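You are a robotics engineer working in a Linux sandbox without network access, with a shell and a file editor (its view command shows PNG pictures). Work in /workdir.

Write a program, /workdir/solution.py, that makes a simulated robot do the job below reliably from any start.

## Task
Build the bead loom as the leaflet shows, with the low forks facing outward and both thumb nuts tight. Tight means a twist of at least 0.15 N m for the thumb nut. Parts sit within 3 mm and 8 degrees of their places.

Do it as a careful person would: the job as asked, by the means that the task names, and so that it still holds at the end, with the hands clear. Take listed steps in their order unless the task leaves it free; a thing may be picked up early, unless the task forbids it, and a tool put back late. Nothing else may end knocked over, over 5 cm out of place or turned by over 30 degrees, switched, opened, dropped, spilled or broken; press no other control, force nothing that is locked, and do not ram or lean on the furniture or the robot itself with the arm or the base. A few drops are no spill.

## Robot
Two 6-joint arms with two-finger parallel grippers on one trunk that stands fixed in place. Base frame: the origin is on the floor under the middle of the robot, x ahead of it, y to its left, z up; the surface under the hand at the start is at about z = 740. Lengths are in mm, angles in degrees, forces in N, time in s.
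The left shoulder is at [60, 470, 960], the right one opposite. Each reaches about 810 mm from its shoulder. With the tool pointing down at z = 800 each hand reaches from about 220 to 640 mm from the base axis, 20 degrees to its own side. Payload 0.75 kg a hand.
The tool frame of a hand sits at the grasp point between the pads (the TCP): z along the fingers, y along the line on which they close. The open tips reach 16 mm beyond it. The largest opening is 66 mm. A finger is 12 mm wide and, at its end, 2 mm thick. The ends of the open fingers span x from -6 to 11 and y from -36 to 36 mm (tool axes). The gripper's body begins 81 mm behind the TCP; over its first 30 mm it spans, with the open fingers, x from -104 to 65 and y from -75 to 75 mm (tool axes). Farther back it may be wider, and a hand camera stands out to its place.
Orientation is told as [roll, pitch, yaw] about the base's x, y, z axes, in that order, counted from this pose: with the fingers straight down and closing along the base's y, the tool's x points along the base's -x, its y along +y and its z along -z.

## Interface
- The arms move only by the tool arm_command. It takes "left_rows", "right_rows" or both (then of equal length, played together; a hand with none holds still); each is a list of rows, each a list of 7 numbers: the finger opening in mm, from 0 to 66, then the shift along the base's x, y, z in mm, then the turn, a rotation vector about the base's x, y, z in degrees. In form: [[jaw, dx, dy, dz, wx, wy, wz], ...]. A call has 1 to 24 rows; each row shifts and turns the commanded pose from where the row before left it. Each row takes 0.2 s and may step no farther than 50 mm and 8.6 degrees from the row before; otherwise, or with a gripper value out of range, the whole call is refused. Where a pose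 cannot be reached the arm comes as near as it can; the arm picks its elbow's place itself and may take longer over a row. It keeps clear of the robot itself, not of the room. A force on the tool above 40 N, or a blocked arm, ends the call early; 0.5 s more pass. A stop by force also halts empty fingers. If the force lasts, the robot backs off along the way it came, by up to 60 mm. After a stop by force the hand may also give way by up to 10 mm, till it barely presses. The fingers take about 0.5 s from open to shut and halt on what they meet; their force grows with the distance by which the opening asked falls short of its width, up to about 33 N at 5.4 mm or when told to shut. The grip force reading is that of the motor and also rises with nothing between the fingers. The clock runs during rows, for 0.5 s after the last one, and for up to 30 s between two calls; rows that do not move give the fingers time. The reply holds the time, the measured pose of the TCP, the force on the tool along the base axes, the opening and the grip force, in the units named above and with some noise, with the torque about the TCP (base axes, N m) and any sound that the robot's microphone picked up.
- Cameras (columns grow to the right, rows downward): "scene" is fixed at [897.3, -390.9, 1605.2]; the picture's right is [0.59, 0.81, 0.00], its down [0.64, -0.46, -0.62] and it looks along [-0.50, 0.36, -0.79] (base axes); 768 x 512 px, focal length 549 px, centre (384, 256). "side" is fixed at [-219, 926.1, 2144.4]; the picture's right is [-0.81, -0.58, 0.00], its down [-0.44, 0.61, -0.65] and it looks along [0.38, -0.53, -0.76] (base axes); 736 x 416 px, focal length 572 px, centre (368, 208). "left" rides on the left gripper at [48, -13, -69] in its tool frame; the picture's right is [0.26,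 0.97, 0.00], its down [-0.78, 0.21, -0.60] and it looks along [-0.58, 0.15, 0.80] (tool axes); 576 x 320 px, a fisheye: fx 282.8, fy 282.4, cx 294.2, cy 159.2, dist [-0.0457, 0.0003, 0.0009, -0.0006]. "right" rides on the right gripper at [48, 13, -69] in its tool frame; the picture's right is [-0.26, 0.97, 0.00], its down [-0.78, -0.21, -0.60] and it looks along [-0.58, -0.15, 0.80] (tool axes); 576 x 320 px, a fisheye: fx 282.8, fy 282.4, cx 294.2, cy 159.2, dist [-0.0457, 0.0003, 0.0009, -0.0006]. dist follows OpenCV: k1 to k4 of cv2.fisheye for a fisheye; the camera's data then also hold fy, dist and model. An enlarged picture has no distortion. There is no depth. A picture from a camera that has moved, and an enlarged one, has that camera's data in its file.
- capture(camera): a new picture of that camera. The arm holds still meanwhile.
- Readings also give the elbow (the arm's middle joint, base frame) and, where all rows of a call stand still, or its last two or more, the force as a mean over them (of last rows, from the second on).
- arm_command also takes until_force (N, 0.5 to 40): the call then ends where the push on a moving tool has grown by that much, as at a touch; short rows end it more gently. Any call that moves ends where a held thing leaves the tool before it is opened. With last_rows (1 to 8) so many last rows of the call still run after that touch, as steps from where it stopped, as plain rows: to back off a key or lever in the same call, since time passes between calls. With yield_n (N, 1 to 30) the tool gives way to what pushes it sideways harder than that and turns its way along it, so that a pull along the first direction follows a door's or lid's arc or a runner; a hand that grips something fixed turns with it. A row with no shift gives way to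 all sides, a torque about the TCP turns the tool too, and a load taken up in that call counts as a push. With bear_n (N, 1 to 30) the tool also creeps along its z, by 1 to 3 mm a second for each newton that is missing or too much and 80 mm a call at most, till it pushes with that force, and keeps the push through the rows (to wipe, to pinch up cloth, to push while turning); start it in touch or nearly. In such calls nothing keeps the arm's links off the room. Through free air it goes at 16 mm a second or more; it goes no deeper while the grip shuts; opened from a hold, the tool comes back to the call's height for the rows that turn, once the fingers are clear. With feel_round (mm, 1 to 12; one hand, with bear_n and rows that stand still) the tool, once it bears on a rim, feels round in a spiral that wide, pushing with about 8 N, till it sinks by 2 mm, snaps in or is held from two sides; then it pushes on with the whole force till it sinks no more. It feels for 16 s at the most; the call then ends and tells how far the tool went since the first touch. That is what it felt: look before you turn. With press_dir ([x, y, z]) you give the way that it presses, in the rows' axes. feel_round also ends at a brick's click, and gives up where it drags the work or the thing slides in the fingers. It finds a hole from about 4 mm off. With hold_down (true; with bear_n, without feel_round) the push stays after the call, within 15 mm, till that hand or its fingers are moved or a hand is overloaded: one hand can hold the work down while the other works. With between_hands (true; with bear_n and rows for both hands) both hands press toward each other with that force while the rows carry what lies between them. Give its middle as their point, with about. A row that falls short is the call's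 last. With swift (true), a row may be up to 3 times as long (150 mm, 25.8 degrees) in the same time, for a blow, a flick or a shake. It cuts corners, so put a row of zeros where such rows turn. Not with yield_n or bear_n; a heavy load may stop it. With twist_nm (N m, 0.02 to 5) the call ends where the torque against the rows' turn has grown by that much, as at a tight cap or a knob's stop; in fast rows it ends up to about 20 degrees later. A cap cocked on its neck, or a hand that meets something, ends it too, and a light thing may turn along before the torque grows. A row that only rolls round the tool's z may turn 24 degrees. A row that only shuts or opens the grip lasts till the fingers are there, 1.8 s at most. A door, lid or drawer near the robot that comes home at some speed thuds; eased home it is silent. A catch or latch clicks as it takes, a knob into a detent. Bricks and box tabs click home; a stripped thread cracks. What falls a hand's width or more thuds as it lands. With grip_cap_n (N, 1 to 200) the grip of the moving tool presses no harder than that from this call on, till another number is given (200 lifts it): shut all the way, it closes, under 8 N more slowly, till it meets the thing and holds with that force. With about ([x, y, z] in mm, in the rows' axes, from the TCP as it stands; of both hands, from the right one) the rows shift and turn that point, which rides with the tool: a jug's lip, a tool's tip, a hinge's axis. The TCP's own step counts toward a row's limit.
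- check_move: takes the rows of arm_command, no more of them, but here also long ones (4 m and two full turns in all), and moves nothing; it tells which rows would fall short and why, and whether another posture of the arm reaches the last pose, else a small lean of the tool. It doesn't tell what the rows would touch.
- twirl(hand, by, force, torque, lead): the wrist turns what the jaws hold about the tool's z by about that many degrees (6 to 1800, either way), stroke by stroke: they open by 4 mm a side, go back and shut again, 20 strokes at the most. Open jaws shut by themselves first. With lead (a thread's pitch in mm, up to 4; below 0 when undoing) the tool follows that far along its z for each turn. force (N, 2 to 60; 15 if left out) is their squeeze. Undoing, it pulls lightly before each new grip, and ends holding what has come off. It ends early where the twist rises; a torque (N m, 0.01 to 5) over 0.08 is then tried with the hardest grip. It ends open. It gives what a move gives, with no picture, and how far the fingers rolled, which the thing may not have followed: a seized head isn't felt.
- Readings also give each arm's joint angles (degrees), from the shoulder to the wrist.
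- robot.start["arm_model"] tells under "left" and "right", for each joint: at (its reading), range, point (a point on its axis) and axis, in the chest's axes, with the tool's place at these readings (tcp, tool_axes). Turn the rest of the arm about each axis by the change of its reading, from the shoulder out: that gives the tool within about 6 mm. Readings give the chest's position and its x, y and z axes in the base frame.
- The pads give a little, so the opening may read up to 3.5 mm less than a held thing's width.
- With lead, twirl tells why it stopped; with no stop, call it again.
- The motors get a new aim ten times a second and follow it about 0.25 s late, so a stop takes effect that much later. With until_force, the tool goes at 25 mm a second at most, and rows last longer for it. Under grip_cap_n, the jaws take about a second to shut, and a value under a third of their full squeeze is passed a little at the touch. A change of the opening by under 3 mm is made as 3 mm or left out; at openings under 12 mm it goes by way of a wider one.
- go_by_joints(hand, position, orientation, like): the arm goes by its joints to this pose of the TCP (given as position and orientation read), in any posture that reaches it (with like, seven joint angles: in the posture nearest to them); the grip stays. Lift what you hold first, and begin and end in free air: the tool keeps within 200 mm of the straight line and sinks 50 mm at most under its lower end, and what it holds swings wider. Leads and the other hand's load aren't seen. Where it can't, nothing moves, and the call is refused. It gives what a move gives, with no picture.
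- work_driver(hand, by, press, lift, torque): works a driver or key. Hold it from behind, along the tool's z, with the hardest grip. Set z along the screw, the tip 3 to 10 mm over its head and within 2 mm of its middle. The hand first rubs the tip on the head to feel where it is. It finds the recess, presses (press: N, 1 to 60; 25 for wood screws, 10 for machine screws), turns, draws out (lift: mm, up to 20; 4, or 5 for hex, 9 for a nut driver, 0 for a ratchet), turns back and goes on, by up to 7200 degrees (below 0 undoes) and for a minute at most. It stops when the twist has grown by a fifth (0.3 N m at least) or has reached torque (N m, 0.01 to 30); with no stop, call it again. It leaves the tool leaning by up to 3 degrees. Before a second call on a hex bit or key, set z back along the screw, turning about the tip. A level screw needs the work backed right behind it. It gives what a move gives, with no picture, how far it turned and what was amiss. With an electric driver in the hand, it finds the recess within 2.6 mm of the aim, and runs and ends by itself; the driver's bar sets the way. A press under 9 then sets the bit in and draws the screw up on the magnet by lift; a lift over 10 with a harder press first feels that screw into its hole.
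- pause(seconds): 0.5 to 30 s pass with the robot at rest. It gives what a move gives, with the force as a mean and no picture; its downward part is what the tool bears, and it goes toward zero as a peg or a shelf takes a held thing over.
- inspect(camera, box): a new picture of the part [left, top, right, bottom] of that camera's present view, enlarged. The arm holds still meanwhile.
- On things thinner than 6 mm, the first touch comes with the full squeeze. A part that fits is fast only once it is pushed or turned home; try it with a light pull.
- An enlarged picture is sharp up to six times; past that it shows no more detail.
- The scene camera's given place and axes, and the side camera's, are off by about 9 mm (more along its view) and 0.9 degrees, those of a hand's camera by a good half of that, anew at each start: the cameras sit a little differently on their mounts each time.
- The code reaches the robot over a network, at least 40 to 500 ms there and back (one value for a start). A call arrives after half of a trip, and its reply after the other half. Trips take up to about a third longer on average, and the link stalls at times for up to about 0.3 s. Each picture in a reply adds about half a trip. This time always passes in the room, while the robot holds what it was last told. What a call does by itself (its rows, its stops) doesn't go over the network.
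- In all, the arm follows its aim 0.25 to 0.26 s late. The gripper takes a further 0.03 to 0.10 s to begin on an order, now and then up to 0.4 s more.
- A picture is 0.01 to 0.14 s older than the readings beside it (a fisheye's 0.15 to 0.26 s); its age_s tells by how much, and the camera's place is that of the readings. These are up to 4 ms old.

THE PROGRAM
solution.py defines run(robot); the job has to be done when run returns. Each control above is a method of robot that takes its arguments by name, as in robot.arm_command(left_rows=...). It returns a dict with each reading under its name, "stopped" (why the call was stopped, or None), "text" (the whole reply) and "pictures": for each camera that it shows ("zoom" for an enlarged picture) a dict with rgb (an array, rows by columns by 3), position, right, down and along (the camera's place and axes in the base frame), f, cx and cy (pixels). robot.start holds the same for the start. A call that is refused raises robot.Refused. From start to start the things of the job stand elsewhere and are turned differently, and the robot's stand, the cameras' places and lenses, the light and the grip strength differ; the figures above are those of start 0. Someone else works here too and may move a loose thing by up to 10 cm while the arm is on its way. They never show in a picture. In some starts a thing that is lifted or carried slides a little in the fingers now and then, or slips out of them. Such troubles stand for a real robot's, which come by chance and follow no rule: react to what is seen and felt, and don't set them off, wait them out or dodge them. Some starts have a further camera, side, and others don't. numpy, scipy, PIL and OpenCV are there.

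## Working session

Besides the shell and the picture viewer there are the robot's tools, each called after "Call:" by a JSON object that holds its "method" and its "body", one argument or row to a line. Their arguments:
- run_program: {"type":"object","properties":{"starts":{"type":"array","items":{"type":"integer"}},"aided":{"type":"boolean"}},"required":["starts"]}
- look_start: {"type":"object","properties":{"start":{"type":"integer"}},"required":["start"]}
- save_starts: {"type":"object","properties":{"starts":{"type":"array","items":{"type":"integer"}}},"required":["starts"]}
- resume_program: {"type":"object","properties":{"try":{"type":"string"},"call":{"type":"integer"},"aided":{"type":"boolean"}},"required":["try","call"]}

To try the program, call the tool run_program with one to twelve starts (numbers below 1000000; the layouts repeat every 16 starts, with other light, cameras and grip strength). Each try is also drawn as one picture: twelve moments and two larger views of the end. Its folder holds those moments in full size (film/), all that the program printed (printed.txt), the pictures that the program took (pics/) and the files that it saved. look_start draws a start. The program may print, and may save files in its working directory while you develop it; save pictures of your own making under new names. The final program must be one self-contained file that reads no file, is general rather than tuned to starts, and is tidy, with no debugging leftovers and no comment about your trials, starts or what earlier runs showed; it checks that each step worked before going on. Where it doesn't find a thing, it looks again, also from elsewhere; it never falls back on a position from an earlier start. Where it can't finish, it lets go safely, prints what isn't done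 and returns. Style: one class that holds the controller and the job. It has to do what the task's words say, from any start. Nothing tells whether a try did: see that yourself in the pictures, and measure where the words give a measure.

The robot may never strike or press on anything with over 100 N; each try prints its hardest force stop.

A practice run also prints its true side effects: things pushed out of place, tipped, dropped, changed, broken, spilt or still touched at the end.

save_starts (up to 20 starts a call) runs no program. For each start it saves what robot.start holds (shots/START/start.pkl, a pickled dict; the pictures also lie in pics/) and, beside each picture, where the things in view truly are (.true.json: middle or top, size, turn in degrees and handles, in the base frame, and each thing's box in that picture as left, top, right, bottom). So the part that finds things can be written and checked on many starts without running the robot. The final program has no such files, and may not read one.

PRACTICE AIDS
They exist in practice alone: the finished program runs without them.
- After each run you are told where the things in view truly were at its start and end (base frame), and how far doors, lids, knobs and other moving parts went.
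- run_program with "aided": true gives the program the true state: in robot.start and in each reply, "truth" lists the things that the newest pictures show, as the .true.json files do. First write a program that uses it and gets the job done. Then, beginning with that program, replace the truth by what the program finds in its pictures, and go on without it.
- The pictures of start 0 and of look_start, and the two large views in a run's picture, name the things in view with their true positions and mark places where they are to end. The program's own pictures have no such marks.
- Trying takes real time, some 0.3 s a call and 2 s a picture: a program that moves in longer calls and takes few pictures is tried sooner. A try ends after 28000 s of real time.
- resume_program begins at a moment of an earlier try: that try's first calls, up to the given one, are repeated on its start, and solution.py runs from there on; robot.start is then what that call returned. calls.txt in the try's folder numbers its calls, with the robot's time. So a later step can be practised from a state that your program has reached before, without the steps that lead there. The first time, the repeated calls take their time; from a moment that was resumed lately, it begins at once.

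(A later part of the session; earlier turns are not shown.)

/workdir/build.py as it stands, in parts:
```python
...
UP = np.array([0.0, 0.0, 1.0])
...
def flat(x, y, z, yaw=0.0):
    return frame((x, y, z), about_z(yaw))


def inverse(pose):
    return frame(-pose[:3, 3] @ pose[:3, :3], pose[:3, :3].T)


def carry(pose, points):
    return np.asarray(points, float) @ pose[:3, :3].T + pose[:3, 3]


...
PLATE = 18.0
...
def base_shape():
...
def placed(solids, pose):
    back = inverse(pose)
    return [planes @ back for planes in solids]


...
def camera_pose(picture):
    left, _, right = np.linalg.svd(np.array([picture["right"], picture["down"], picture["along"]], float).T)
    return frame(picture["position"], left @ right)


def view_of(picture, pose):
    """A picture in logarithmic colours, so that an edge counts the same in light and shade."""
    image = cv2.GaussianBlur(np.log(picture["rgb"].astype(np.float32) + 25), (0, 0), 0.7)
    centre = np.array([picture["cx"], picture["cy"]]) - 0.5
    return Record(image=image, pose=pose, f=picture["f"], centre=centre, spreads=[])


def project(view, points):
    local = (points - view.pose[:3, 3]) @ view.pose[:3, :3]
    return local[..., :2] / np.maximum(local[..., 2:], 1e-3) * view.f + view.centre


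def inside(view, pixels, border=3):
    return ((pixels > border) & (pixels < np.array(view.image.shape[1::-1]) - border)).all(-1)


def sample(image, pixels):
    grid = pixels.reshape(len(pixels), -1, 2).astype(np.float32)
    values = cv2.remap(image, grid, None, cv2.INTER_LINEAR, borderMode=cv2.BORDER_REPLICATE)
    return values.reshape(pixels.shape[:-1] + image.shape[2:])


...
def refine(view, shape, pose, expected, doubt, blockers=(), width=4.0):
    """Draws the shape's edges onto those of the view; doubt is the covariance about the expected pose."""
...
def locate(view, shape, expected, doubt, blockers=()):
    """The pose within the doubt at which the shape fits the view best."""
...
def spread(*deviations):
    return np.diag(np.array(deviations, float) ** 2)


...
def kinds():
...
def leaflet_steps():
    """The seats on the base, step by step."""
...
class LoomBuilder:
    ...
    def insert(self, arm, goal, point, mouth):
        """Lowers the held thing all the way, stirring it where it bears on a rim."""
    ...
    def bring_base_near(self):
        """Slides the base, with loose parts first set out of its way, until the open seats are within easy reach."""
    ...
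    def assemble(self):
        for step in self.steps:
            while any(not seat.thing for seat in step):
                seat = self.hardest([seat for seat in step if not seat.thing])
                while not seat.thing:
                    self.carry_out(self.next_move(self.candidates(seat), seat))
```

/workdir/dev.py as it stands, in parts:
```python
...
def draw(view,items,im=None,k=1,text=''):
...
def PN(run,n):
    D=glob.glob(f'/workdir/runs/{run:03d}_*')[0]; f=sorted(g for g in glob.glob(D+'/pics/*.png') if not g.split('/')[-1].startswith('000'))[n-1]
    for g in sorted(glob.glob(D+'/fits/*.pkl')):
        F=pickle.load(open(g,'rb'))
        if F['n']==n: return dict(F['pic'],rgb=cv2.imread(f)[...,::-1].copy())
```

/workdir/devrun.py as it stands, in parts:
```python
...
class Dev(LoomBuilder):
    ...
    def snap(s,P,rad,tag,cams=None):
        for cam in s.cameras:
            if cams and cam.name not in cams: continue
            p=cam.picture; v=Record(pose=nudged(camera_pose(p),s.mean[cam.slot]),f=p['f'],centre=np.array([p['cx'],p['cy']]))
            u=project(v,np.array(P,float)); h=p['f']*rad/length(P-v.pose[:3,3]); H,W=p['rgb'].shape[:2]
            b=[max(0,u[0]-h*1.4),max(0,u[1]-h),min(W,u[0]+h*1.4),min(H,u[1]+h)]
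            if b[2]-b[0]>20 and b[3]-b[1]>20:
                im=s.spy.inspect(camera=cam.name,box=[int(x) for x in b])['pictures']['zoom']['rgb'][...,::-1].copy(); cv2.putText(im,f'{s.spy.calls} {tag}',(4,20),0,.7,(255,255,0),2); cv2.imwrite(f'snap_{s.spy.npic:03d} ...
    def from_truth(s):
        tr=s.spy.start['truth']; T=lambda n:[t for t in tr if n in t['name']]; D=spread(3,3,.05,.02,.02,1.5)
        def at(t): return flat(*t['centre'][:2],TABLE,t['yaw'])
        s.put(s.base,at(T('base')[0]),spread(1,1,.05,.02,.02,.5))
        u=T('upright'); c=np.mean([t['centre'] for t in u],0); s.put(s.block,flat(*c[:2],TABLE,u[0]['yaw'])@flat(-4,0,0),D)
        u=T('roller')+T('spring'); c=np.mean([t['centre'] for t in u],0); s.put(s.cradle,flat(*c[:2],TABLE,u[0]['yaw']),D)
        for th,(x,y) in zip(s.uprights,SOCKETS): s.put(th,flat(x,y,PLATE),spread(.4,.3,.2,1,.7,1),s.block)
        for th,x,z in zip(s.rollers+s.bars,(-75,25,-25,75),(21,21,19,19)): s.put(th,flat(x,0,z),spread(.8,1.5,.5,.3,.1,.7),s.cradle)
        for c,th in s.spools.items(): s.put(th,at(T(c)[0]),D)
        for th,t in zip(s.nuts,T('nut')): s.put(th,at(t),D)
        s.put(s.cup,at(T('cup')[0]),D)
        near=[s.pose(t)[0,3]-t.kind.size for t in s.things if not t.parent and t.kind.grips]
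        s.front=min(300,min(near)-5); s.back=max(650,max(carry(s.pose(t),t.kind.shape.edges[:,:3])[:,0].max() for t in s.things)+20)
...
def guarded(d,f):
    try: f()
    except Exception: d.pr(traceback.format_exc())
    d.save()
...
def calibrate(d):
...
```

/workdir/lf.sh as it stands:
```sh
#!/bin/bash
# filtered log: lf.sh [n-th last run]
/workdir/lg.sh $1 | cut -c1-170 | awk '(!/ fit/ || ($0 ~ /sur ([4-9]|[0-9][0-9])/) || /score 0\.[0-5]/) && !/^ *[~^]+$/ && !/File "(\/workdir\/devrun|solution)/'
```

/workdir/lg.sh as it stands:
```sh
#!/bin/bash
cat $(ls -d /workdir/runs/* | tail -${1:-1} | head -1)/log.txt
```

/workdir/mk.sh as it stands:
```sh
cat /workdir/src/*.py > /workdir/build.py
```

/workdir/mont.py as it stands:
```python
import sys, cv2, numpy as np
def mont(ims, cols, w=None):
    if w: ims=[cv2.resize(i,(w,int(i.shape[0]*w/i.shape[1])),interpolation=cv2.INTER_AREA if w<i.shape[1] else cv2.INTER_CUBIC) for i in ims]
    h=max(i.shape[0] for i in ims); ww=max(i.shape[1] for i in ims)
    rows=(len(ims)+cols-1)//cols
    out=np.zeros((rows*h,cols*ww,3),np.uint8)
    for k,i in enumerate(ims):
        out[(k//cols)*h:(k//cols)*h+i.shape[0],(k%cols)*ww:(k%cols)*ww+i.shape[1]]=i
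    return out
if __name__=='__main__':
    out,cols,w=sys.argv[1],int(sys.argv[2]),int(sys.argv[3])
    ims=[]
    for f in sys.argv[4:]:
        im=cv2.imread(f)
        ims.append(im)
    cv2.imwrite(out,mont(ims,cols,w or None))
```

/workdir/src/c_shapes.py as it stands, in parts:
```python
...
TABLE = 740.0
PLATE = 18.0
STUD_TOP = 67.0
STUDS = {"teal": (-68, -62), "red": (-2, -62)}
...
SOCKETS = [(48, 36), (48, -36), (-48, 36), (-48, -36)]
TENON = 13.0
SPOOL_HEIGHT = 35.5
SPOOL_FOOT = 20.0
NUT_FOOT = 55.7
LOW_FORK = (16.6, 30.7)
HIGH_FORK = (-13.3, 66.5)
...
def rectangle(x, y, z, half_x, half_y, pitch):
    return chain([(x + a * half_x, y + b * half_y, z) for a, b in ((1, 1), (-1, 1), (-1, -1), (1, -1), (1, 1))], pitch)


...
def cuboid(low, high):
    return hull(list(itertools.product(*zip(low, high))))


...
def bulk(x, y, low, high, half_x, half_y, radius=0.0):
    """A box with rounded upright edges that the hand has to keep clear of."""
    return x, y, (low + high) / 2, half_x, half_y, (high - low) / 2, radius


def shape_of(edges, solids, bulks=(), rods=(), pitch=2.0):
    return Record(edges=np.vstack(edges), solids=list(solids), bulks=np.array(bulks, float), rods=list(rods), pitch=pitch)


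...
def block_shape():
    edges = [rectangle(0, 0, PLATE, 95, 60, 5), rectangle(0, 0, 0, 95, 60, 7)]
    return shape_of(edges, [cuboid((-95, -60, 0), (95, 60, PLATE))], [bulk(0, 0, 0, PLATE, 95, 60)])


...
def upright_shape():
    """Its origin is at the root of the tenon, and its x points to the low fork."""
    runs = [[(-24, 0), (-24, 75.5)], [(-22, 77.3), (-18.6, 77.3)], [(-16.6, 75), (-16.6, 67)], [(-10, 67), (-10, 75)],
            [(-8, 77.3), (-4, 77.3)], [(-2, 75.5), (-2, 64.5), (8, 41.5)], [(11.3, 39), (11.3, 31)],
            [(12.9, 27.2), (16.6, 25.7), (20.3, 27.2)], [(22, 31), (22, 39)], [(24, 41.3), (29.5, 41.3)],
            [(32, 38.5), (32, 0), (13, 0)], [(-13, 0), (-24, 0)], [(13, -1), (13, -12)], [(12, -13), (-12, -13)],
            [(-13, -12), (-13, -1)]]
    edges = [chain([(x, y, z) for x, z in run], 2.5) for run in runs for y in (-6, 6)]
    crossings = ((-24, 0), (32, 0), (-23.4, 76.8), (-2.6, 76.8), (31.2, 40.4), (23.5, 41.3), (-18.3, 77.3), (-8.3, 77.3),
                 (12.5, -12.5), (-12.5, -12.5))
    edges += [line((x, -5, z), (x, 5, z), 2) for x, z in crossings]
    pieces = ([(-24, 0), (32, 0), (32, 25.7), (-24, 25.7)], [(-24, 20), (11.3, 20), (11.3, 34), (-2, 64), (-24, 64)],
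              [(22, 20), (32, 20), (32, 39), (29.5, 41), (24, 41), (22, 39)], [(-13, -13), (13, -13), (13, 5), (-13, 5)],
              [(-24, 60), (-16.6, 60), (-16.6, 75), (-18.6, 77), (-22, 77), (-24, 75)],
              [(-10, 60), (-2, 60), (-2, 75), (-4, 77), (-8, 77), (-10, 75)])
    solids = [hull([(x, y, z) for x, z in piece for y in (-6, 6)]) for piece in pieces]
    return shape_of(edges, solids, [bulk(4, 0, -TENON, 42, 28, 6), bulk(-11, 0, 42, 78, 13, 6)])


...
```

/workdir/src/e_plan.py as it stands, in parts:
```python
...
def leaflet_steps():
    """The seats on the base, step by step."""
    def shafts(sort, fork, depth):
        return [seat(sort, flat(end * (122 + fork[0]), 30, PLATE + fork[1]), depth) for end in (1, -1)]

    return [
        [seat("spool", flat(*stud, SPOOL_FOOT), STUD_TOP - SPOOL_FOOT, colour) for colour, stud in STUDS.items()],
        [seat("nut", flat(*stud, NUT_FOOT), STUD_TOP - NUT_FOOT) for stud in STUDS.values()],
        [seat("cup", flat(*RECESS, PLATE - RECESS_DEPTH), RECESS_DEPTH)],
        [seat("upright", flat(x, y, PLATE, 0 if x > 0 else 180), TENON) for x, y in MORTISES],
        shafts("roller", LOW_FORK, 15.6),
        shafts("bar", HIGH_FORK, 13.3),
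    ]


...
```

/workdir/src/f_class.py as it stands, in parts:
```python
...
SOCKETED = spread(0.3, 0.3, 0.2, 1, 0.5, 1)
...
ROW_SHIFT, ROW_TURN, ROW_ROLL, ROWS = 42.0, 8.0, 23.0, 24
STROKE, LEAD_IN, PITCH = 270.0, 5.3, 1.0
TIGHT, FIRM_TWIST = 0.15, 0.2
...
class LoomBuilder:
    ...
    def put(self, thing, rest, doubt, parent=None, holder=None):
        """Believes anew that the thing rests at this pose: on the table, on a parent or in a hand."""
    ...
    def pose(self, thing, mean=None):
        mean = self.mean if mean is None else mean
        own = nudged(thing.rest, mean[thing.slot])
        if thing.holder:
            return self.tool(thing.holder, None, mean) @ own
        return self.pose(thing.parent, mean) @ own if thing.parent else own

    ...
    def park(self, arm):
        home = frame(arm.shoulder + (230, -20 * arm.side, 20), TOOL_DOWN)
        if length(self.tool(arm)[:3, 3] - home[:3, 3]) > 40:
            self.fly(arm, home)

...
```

```bash
cd /workdir; ./lg.sh | head -12; cat > t_thick.py <<'E'
from dev import *
out,B=pickle.load(open(sorted(glob.glob('runs/*/thick.pkl'))[-1],'rb')); sh=base_shape(); ims=[]
for p in out:
    v=view_of(p,p.get('pose',camera_pose(p))); f=locate(v,sh,B,spread(10,10,10,1,1,2)); print(f.score,f.count,carry(inverse(f.pose),v.pose[:3,3]))
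    ims.append(draw(v,[(sh,f.pose,[])]))
    e=carry(inverse(f.pose),v.pose[:3,3])
    for name,o,ax,half,vis in (('+y',(0,95,18),0,150,e[1]>95),('-y',(0,-95,18),0,150,e[1]<-95),('+x',(160,0,18),1,85,e[0]>160),('-x',(-160,0,18),1,85,e[0]<-160)):
        if not vis: continue
        zs=np.arange(4,-26,-.25); pts=np.array(o,float)+np.linspace(-half,half,80)[:,None,None]*np.eye(3)[ax]+zs[None,:,None]*UP
        px=project(v,carry(f.pose,pts)); ok=inside(v,px).all(1)
        if ok.sum()<10: continue
        c=np.median(sample(v.image,px)[ok],0); g=np.linalg.norm(np.gradient(c,axis=0),axis=1)
        print(name,[(zs[i],round(g[i],3)) for i in range(1,len(g)-1) if g[i]>g[i-1] and g[i]>=g[i+1] and g[i]>.15*g.max()])
cv2.imwrite('v/a.jpg',mont(ims,3,620))
E
python3 t_thick.py
```

```text
[652]   fit138 pic3 base score 0.63 n 452 sur 2.4 [-1.  -0.5 -0.1 -0.   0.2  0.3]
[652] left zeros [-2.63 -0.09 -0.14  7.91 -1.04  0.6 ] mount [-5.13  4.89 -1.39 -0.35 -0.16  0.24] eye [ 2.66 -4.5   4.5   0.37 -0.08  0.11]
[652] right zeros [ 0.09  0.04  0.01 -0.76 -0.83  2.31] mount [-2.8   0.77 -1.23  0.16  0.1   0.01] eye [-7.38  1.54  5.31  0.19  0.6   0.18]
[652] base [349.2 -23.6 740.1] [ -0.1   0.  -84.7]
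[652] parts block [456.1 334.1 740. ] [  0.    0.  -90.4]
[652] bar cradle [ 465.5 -321.5  740. ] [   0.    0. -108.]
[652] teal spool [280.9  37.8 760.7] [ -0.5  -1.8 -69.7]
[652] red spool [287.7 -26.6 760.7] [ 0.3 -1.3 65.3]
[652] thumb nut [281.2  37.8 795.7] [ 1.7 -1.3 65.3]
[652] thumb nut [287.8 -27.5 796.4] [  -1.     1.2 -159.7]
[652] bead cup [295.3 -95.4 752.5] [ 0.4 -1.4 65.3]
[652] upright [ 341.3 -147.1  759.3] [  1.2  -0.2 -86.5]
0.5140244648613014 351 [ 59.03 639.03 828.96]
+y [(np.float64(0.0), np.float32(0.164)), (np.float64(-17.25), np.float32(0.026)), (np.float64(-18.75), np.float32(0.035)), (np.float64(-19.75), np.float32(0.029)), (np.float64(-23.0), np.float32(0.043)), (np.float64(-24.75), np.float32(0.035))]
0.5868016009523914 343 [-488.   -430.46  815.81]
-y [(np.float64(0.25), np.float32(0.043)), (np.float64(-9.0), np.float32(0.007)), (np.float64(-10.0), np.float32(0.009)), (np.float64(-10.75), np.float32(0.008)), (np.float64(-12.0), np.float32(0.008)), (np.float64(-12.75), np.float32(0.008)), (np.float64(-17.0), np.float32(0.032)), (np.float64(-18.0), np.float32(0.044)), (np.float64(-19.25), np.float32(0.031)), (np.float64(-21.75), np.float32(0.008)), (np.float64(-24.0), np.float32(0.009)), (np.float64(-24.75), np.float32(0.008))]
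-x [(np.float64(0.25), np.float32(0.039)), (np.float64(-0.5), np.float32(0.038)), (np.float64(-16.0), np.float32(0.012)), (np.float64(-18.0), np.float32(0.022)), (np.float64(-20.25), np.float32(0.011)), (np.float64(-21.25), np.float32(0.01)), (np.float64(-22.5), np.float32(0.007)), (np.float64(-23.0), np.float32(0.008)), (np.float64(-24.25), np.float32(0.011)), (np.float64(-25.25), np.float32(0.01))]
0.48516002948361614 275 [268.02 -25.92 173.01]
+x [(np.float64(-0.25), np.float32(0.054)), (np.float64(-16.0), np.float32(0.028)), (np.float64(-17.0), np.float32(0.031)), (np.float64(-20.75), np.float32(0.014)), (np.float64(-21.5), np.float32(0.015)), (np.float64(-22.25), np.float32(0.015)), (np.float64(-23.0), np.float32(0.014)), (np.float64(-23.75), np.float32(0.014)), (np.float64(-24.75), np.float32(0.014)), (np.float64(-25.5), np.float32(0.014))]
```

View /workdir/v/a.jpg

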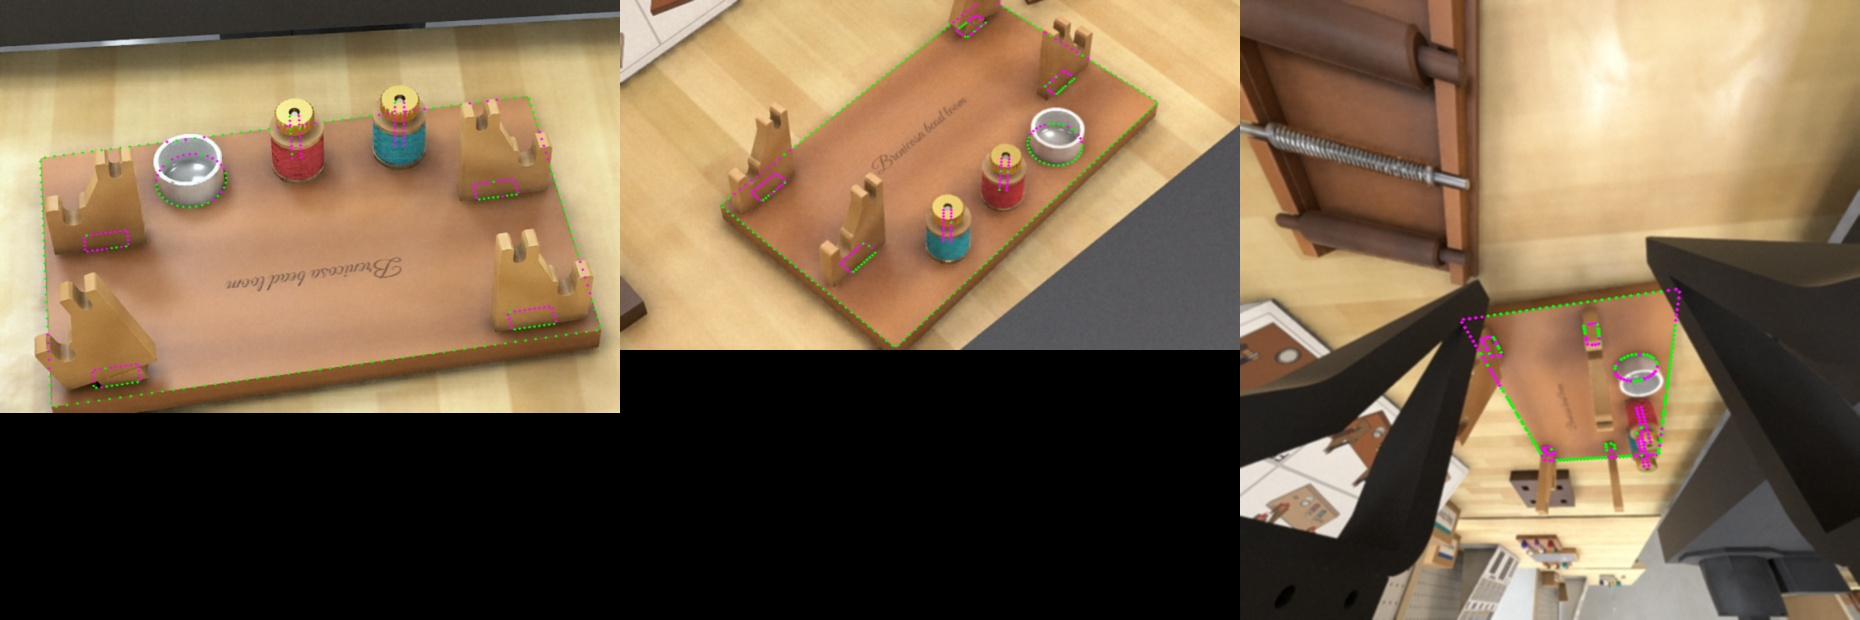

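```bash
cd /workdir && cat > t_thick.py <<'E'
from dev import *
out,B=pickle.load(open(sorted(glob.glob('runs/*/thick.pkl'))[-1],'rb')); K=kinds(); sh=base_shape(); ims=[]
S=[s for st in leaflet_steps()[:4] for s in st]
for p in out[:2]:
    v=view_of(p,p.get('pose',camera_pose(p)))
    bl=lambda B,skip=None:[x for s in S if s is not skip for x in placed(K[s.sort].shape.solids,B@s.pose)]
    f=locate(v,sh,B,spread(10,10,10,1,1,2)); f=refine(v,sh,f.pose,f.pose,spread(3,3,10,.6,.6,1),bl(f.pose),2); print(f.score); items=[(sh,f.pose,bl(f.pose))]
    for s in S:
        b=bl(f.pose,s)+placed(sh.solids,f.pose); E=f.pose@s.pose
        g=locate(v,K[s.sort].shape,E,spread(.1,.1,2,.1,.1,.1),b); o=inverse(f.pose)@g.pose
        print(' ',s.sort,round(g.score,2),'height over plate',round(o[2,3]-PLATE,1)); items.append((K[s.sort].shape,g.pose,b))
    ims.append(draw(v,items,k=2))
cv2.imwrite('v/a.jpg',mont(ims,1))
E
python3 t_thick.py; ls runs/036_start9/film; python3 mont.py v/b.jpg 4 400 runs/036_start9/film/*.png
```

```text
0.7946899229172788
  spool 0.75 height over plate 0.7
  spool 0.69 height over plate -0.1
  nut 0.77 height over plate 35.7
  nut 0.87 height over plate 35.8
  cup 0.8 height over plate -7.8
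  upright 0.18 height over plate 1.6
  upright 0.71 height over plate -0.3
  upright 0.69 height over plate 0.0
  upright 0.69 height over plate 0.1
0.8860679253729229
  spool 0.73 height over plate -0.6
  spool 0.68 height over plate 0.7
  nut 0.84 height over plate 36.1
  nut 0.82 height over plate 36.3
  cup 0.86 height over plate -7.0
  upright 0.32 height over plate 2.1
  upright 0.72 height over plate 0.8
  upright 0.68 height over plate 0.9
  upright 0.74 height over plate 0.6
00_416s.png
01_466s.png
02_493s.png
03_549s.png
04_613s.png
05_646s.png
06_717s.png
07_755s.png
08_838s.png
09_931s.png
10_981s.png
11_1061s.png
```

View /workdir/v/a.jpg

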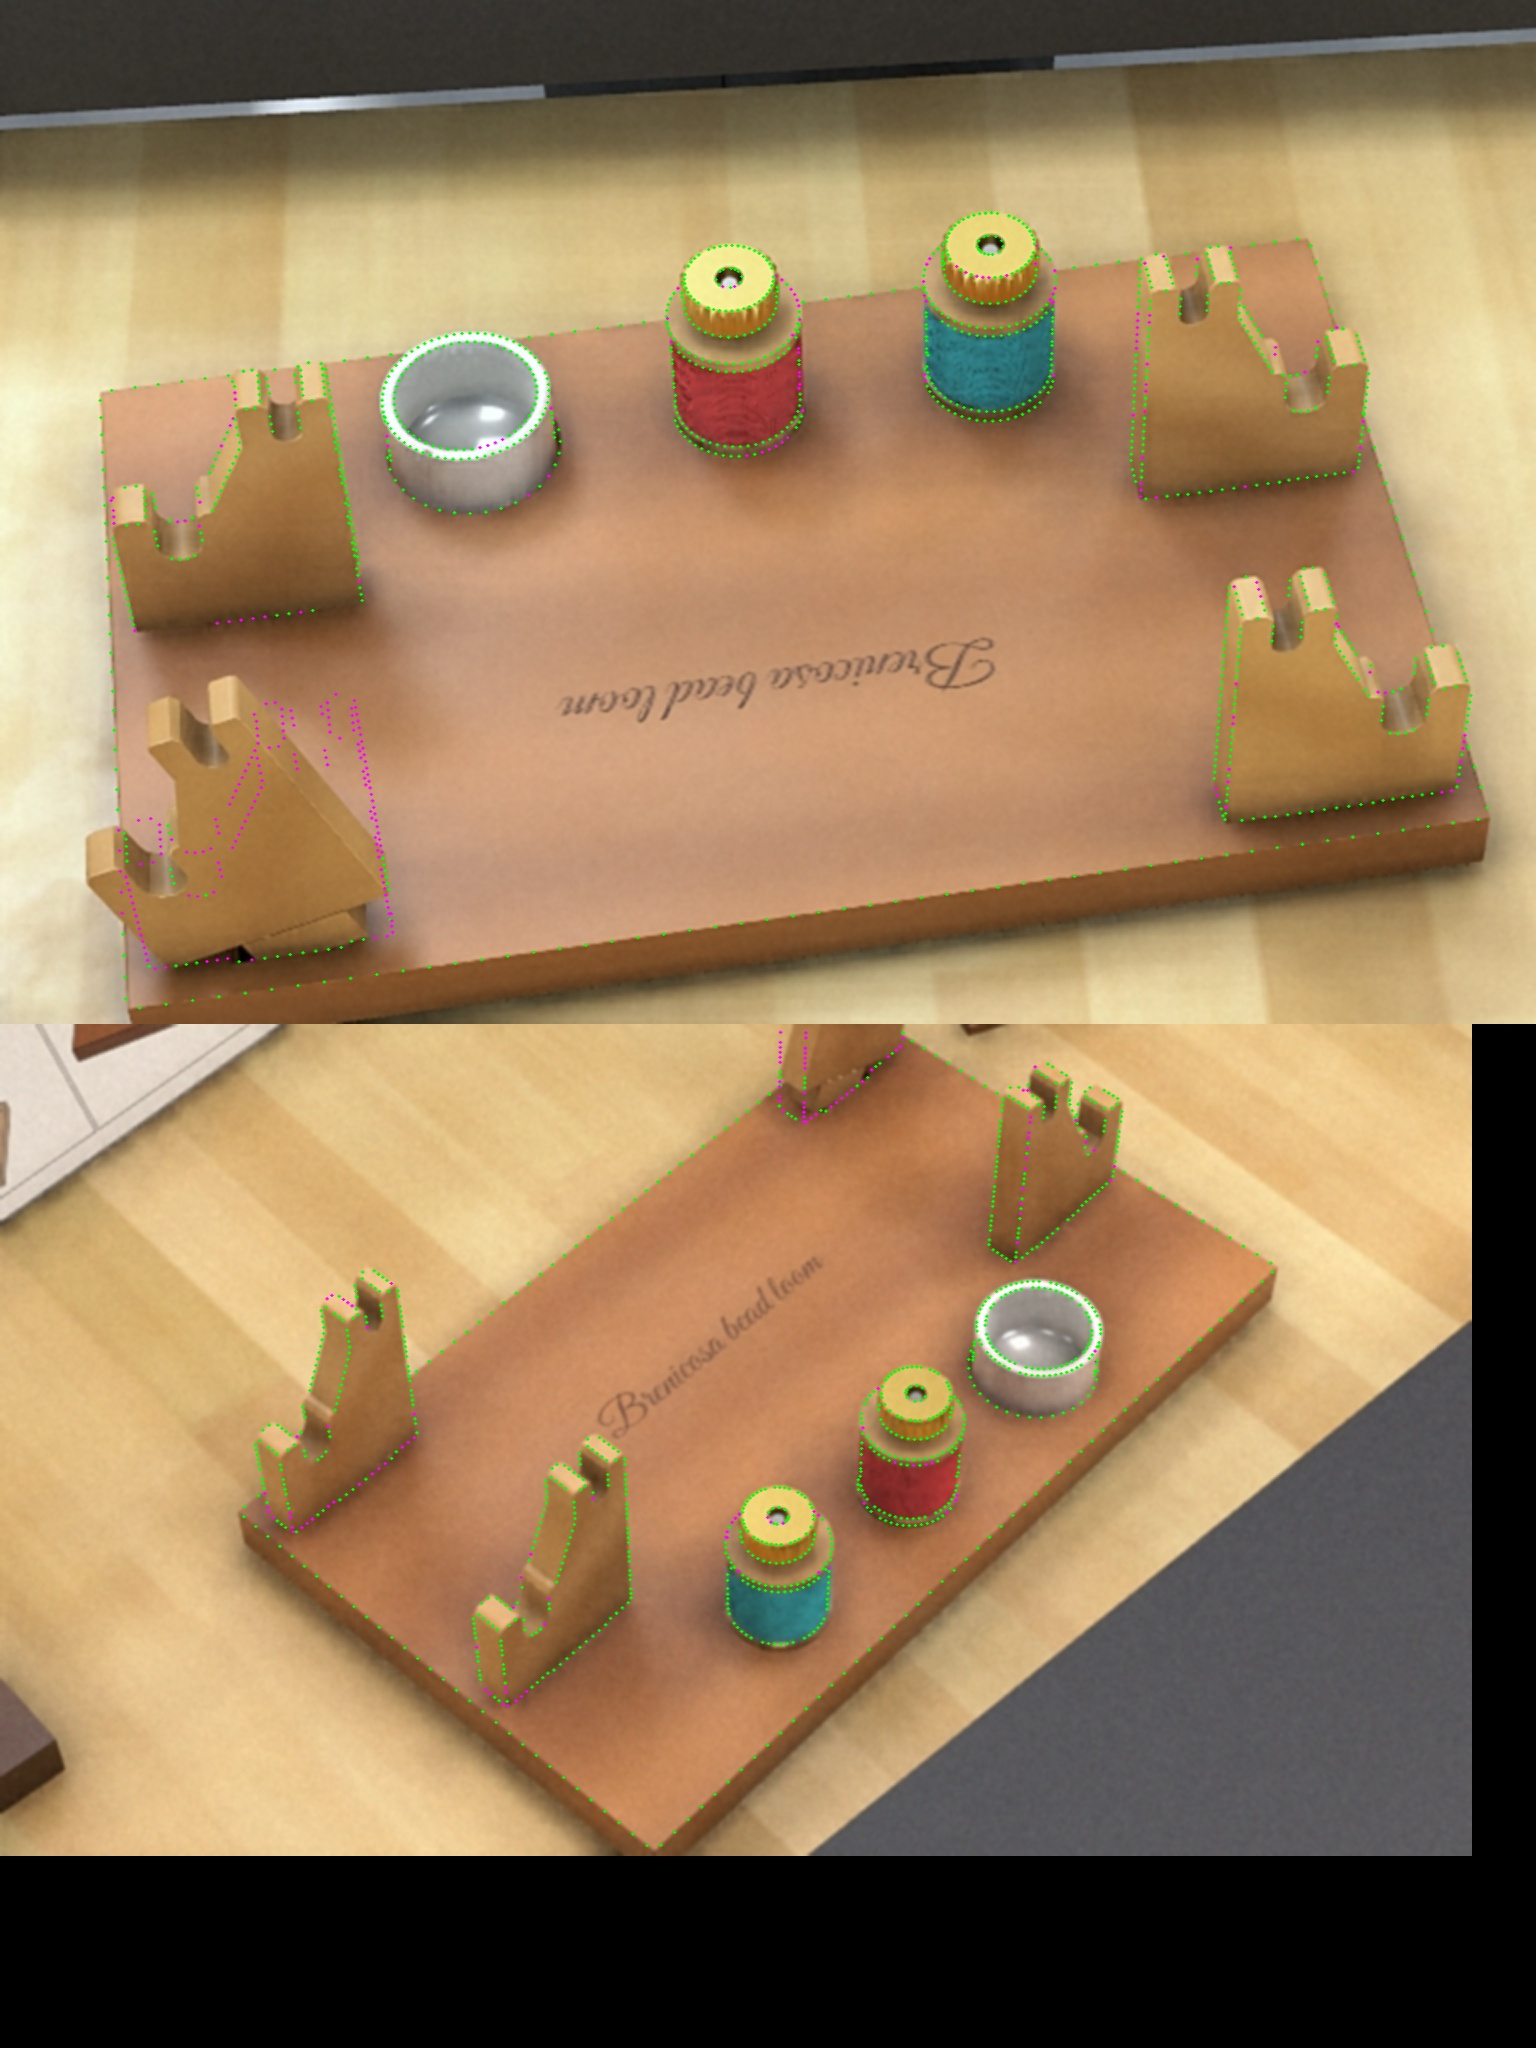

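```bash
cd /workdir && python3 - <<'E'
p='src/c_shapes.py'; s=open(p).read()
s=s.replace("PLATE = 18.0\n","PLATE = 20.0\nBLOCK = 18.0\n").replace("TENON = 13.0","TENON = 14.0").replace("SPOOL_HEIGHT = 35.5\nSPOOL_FOOT = 20.0\nNUT_FOOT = 55.7\n","SPOOL_HEIGHT = 35.8\nNUT_FOOT = 56.0\n")
s=s.replace('''    edges = [rectangle(0, 0, PLATE, 95, 60, 5), rectangle(0, 0, 0, 95, 60, 7)]
    return shape_of(edges, [cuboid((-95, -60, 0), (95, 60, PLATE))], [bulk(0, 0, 0, PLATE, 95, 60)])''','''    edges = [rectangle(0, 0, BLOCK, 95, 60, 5), rectangle(0, 0, 0, 95, 60, 7)]
    return shape_of(edges, [cuboid((-95, -60, 0), (95, 60, BLOCK))], [bulk(0, 0, 0, BLOCK, 95, 60)])''')
s=s.replace("[(13, -1), (13, -12)], [(12, -13), (-12, -13)],\n            [(-13, -12), (-13, -1)]]","[(13, -1), (13, -13)], [(12, -14), (-12, -14)],\n            [(-13, -13), (-13, -1)]]").replace("(12.5, -12.5), (-12.5, -12.5)","(12.5, -13.5), (-12.5, -13.5)").replace("[(-13, -13), (13, -13), (13, 5), (-13, 5)]","[(-13, -14), (13, -14), (13, 5), (-13, 5)]")
open(p,'w').write(s)
p='src/e_plan.py'; s=open(p).read()
s=s.replace("SPOOL_FOOT","PLATE"); open(p,'w').write(s)
p='src/f_class.py'; s=open(p).read()
s=s.replace("270.0, 5.3, 1.0","270.0, 4.8, 1.0"); open(p,'w').write(s)
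p='devrun.py'; s=open(p).read()
s=s.replace("s.put(th,flat(x,y,PLATE),spread(.4,.3,.2,1,.7,1),s.block)","s.put(th,flat(x,y,BLOCK),SOCKETED,s.block)"); open(p,'w').write(s)
p='dev.py'; s=open(p).read()
s=s.replace("""f=sorted(g for g in glob.glob(D+'/pics/*.png') if not g.split('/')[-1].startswith('000'))[n-1]""","""f=sorted(g for g in glob.glob(D+'/pics/*zoom*.png'))[n-1]"""); open(p,'w').write(s)
E
ls runs/035_start9/pics | head; grep -n "SPOOL_FOOT" src/*
cat > solution.py <<'E'
import sys; sys.path.insert(0,'/workdir')
from devrun import *
def run(robot):
    d=Dev(robot)
    def job():
        d.from_truth(); calibrate(d)
        for st in d.steps[:3]:
            for se in st: se.thing=d.cup
        d.bring_base_near(); d.assemble()
        for a in d.arms: d.park(a)
        d.snap(d.pose(d.base)[:3,3],150,'end')
    guarded(d,job)
E
sh mk.sh; python3 -c "import solution"
```

```text
286_zoom.json
286_zoom.png
291_zoom.json
291_zoom.png
306_zoom.json
306_zoom.png
308_zoom.json
308_zoom.png
326_zoom.json
326_zoom.png
```

Call:
{"method": "run_program", "body": {
  "starts": [3],
  "aided": true
}}

```text
start 3: the program ran to its end; ended at 270 s after 171 calls; force stops 0; side effects: w loom upright is still touched; picture: runs/037_start3/film.png
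truly, at the start (base frame, mm): loom base middle [378.0, -14.0, 773.0], turned 94.0 degrees; loom upright middle [585.0, 336.0, 790.0], turned -64.0 degrees; loom upright middle [521.0, 304.0, 790.0], turned -64.0 degrees; loom upright middle [628.0, 250.0, 790.0], turned -64.0 degrees; loom upright middle [563.0, 218.0, 790.0], turned -64.0 degrees; warp roller middle [495.0, -248.0, 761.0], turned -82.0 degrees; spring bar middle [502.0, -298.0, 759.0], turned -82.0 degrees; warp roller middle [509.0, -347.0, 761.0], turned -82.0 degrees; spring bar middle [516.0, -397.0, 759.0], turned -82.0 degrees; teal thread spool middle [302.0, 219.0, 758.0], turned 23.0 degrees; red thread spool middle [591.0, -141.0, 758.0], turned -12.0 degrees; bead cup middle [325.0, -372.0, 754.0], turned -147.0 degrees; thumb nut middle [396.0, 224.0, 746.0], turned -76.0 degrees; thumb nut middle [383.0, -302.0, 746.0], turned 106.0 degrees; bar cradle middle [506.0, -323.0, 751.0], turned -82.0 degrees; parts block middle [572.0, 280.0, 749.0], turned -64.0 degrees
truly, at the end (base frame, mm): loom base middle [378.0, -14.0, 773.0], turned 94.0 degrees; loom upright middle [389.0, 110.0, 805.0], turned 94.0 degrees; loom upright middle [408.0, -138.0, 792.0], turned -86.0 degrees; loom upright middle [627.0, 249.0, 790.0], turned -64.0 degrees; loom upright middle [308.0, -146.0, 792.0], turned -86.0 degrees; warp roller middle [495.0, -248.0, 761.0], turned -82.0 degrees; spring bar middle [502.0, -298.0, 759.0], turned -82.0 degrees; warp roller middle [509.0, -347.0, 761.0], turned -82.0 degrees; spring bar middle [516.0, -397.0, 759.0], turned -82.0 degrees; teal thread spool middle [302.0, 219.0, 758.0], turned 23.0 degrees; red thread spool middle [591.0, -141.0, 758.0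], turned -12.0 degrees; bead cup middle [325.0, -372.0, 754.0], turned -147.0 degrees; thumb nut middle [396.0, 224.0, 746.0], turned -76.0 degrees; thumb nut middle [383.0, -302.0, 746.0], turned 106.0 degrees; parts block middle [572.0, 280.0, 749.0], turned -64.0 degrees; bar cradle middle [506.0, -323.0, 751.0], turned -82.0 degrees
```

```bash
cd /workdir; ./lf.sh | grep -v "stroke " | head -120
```

```text
[23] MOVE upright [519. 308. 758.] left lean 0 w 12 cost 3.1 to base [30. 55. 34.]
[34]   settle 0 [ 0.38 -1.92] rot [-0.6  0.   0.8] 6 calls
[46]   settle 2.0 [1.   1.66] rot [ 0.2  0.1 -0. ] 3 calls
[47]   lower [ 1.5  -0.62] F [-3.1  6.3  3.4] 1 calls
[53] MOVE upright [320.  12. 774.] right lean 0 w 12 cost 0.1 to seat [-122.  -20.   20.]
[64]   settle 0 [ 0.74 -1.09] rot [-0.2  0.5 -0.2] 6 calls
[77]   settle 16.0 [ 0.59 14.34] rot [-0.1 -0.3 -0.1] 4 calls
[85]   lower [0.78 1.06] F [ 0.3 -0.5  9.4] 8 calls
[91]   misfit upright [1.1 0.8]
[91] MOVE upright [562. 222. 758.] left lean -27 w 12 cost 2.5 to seat [-122.   80.   20.]
[100]   settle 0 [1.24 0.68] rot [-0.5 -0.1  0.3] 4 calls
[123]   settle 16.0 [ 0.17 14.2 ] rot [-0.4  1.6  1.3] 14 calls
[132]   lower [1.75 0.53] F [-4.7  9.4  8. ] 9 calls
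[138]   misfit upright [1.3 0.4]
[138] MOVE upright [583. 340. 758.] left lean 0 w 12 cost 0.2 to seat [122. -20.  20.]
[148]   settle 0 [0.93 0.65] rot [ 0.5 -0.3  0.5] 5 calls
[163]   settle 16.0 [ 0.61 15.31] rot [ 0.6 -0.3 -0.6] 5 calls
[167]   lower [ 2.99 14.03] F [ 0.6 -1.5  8.7] 4 calls
[167]   STIR 1.5
[168]   STIR 2.5
[169]   STIR 3.5
[170]   STIR 5.0
[171] Traceback (most recent call last):
    try: f()
    d.bring_base_near(); d.assemble()
  File "/workdir/build.py", line 1626, in assemble
    self.carry_out(self.next_move(self.candidates(seat), seat))
    checkpoint(s); s.pr('MOVE',m.thing.name,s.pose(m.thing)[:3,3].round(),m.arm.name,'lean',m.grip.lean,'w',m.grip.width,'cost',round(m.cost,1),'to','seat' if m.seat else
                                                                                                                                                                          
  File "/workdir/build.py", line 1410, in carry_out
    self.insert(arm, *self.hover(arm, move.parent, move.pose @ move.end, mouth), mouth)
  File "/workdir/build.py", line 1372, in insert
    raise Setback(f"the {arm.held.name} does not go in")
dev.Setback: the upright does not go in

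[171] left zeros [ 0.02  0.21  0.12 -0.24  1.59 -2.57] mount [ 5.34  0.58  0.68 -0.3  -0.1   0.  ] eye [ 11.42  -3.36 -12.87   0.08  -0.25  -0.3 ]
[171] right zeros [-0.44 -0.26  0.    1.24 -0.75 -3.49] mount [-2.75 -1.1  -0.48  0.09  0.16 -0.03] eye [-0.32  1.62  0.09 -0.08 -0.08 -0.15]
[171] base [378. -14. 740.] [-0.   0.  94.5]
[171] parts block [571.9 280.6 740. ] [  0.    0.  -63.6]
[171] bar cradle [ 505.5 -322.5  740. ] [  0.   0. -82.]
[171] teal spool [302. 219. 740.] [ 0.  0. 23.]
[171] red spool [ 591. -141.  740.] [  0.   0. -12.]
[171] thumb nut [396. 224. 740.] [  0.   0. -76.]
[171] thumb nut [ 383. -302.  740.] [  0.   0. 106.]
[171] bead cup [ 325. -372.  740.] [   0.    0. -147.]
[171] upright [625.5 253.6 758. ] [  0.    0.  -63.6]
[171] upright [ 307.8 -141.9  760. ] [ -0.   -0.  -85.5]
[171] upright [389.2 106.8 772.9] [-0.4 -1.  93.5]
[171] upright [ 407.5 -134.   760. ] [ -0.   -0.  -85.5]
[171] warp roller [ 495.1 -248.2  761. ] [  0.   0. -82.]
[171] warp roller [ 509.  -347.3  761. ] [  0.   0. -82.]
[171] spring bar [ 502.  -297.7  759. ] [  0.   0. -82.]
[171] spring bar [ 515.9 -396.8  759. ] [  0.   0. -82.]
```

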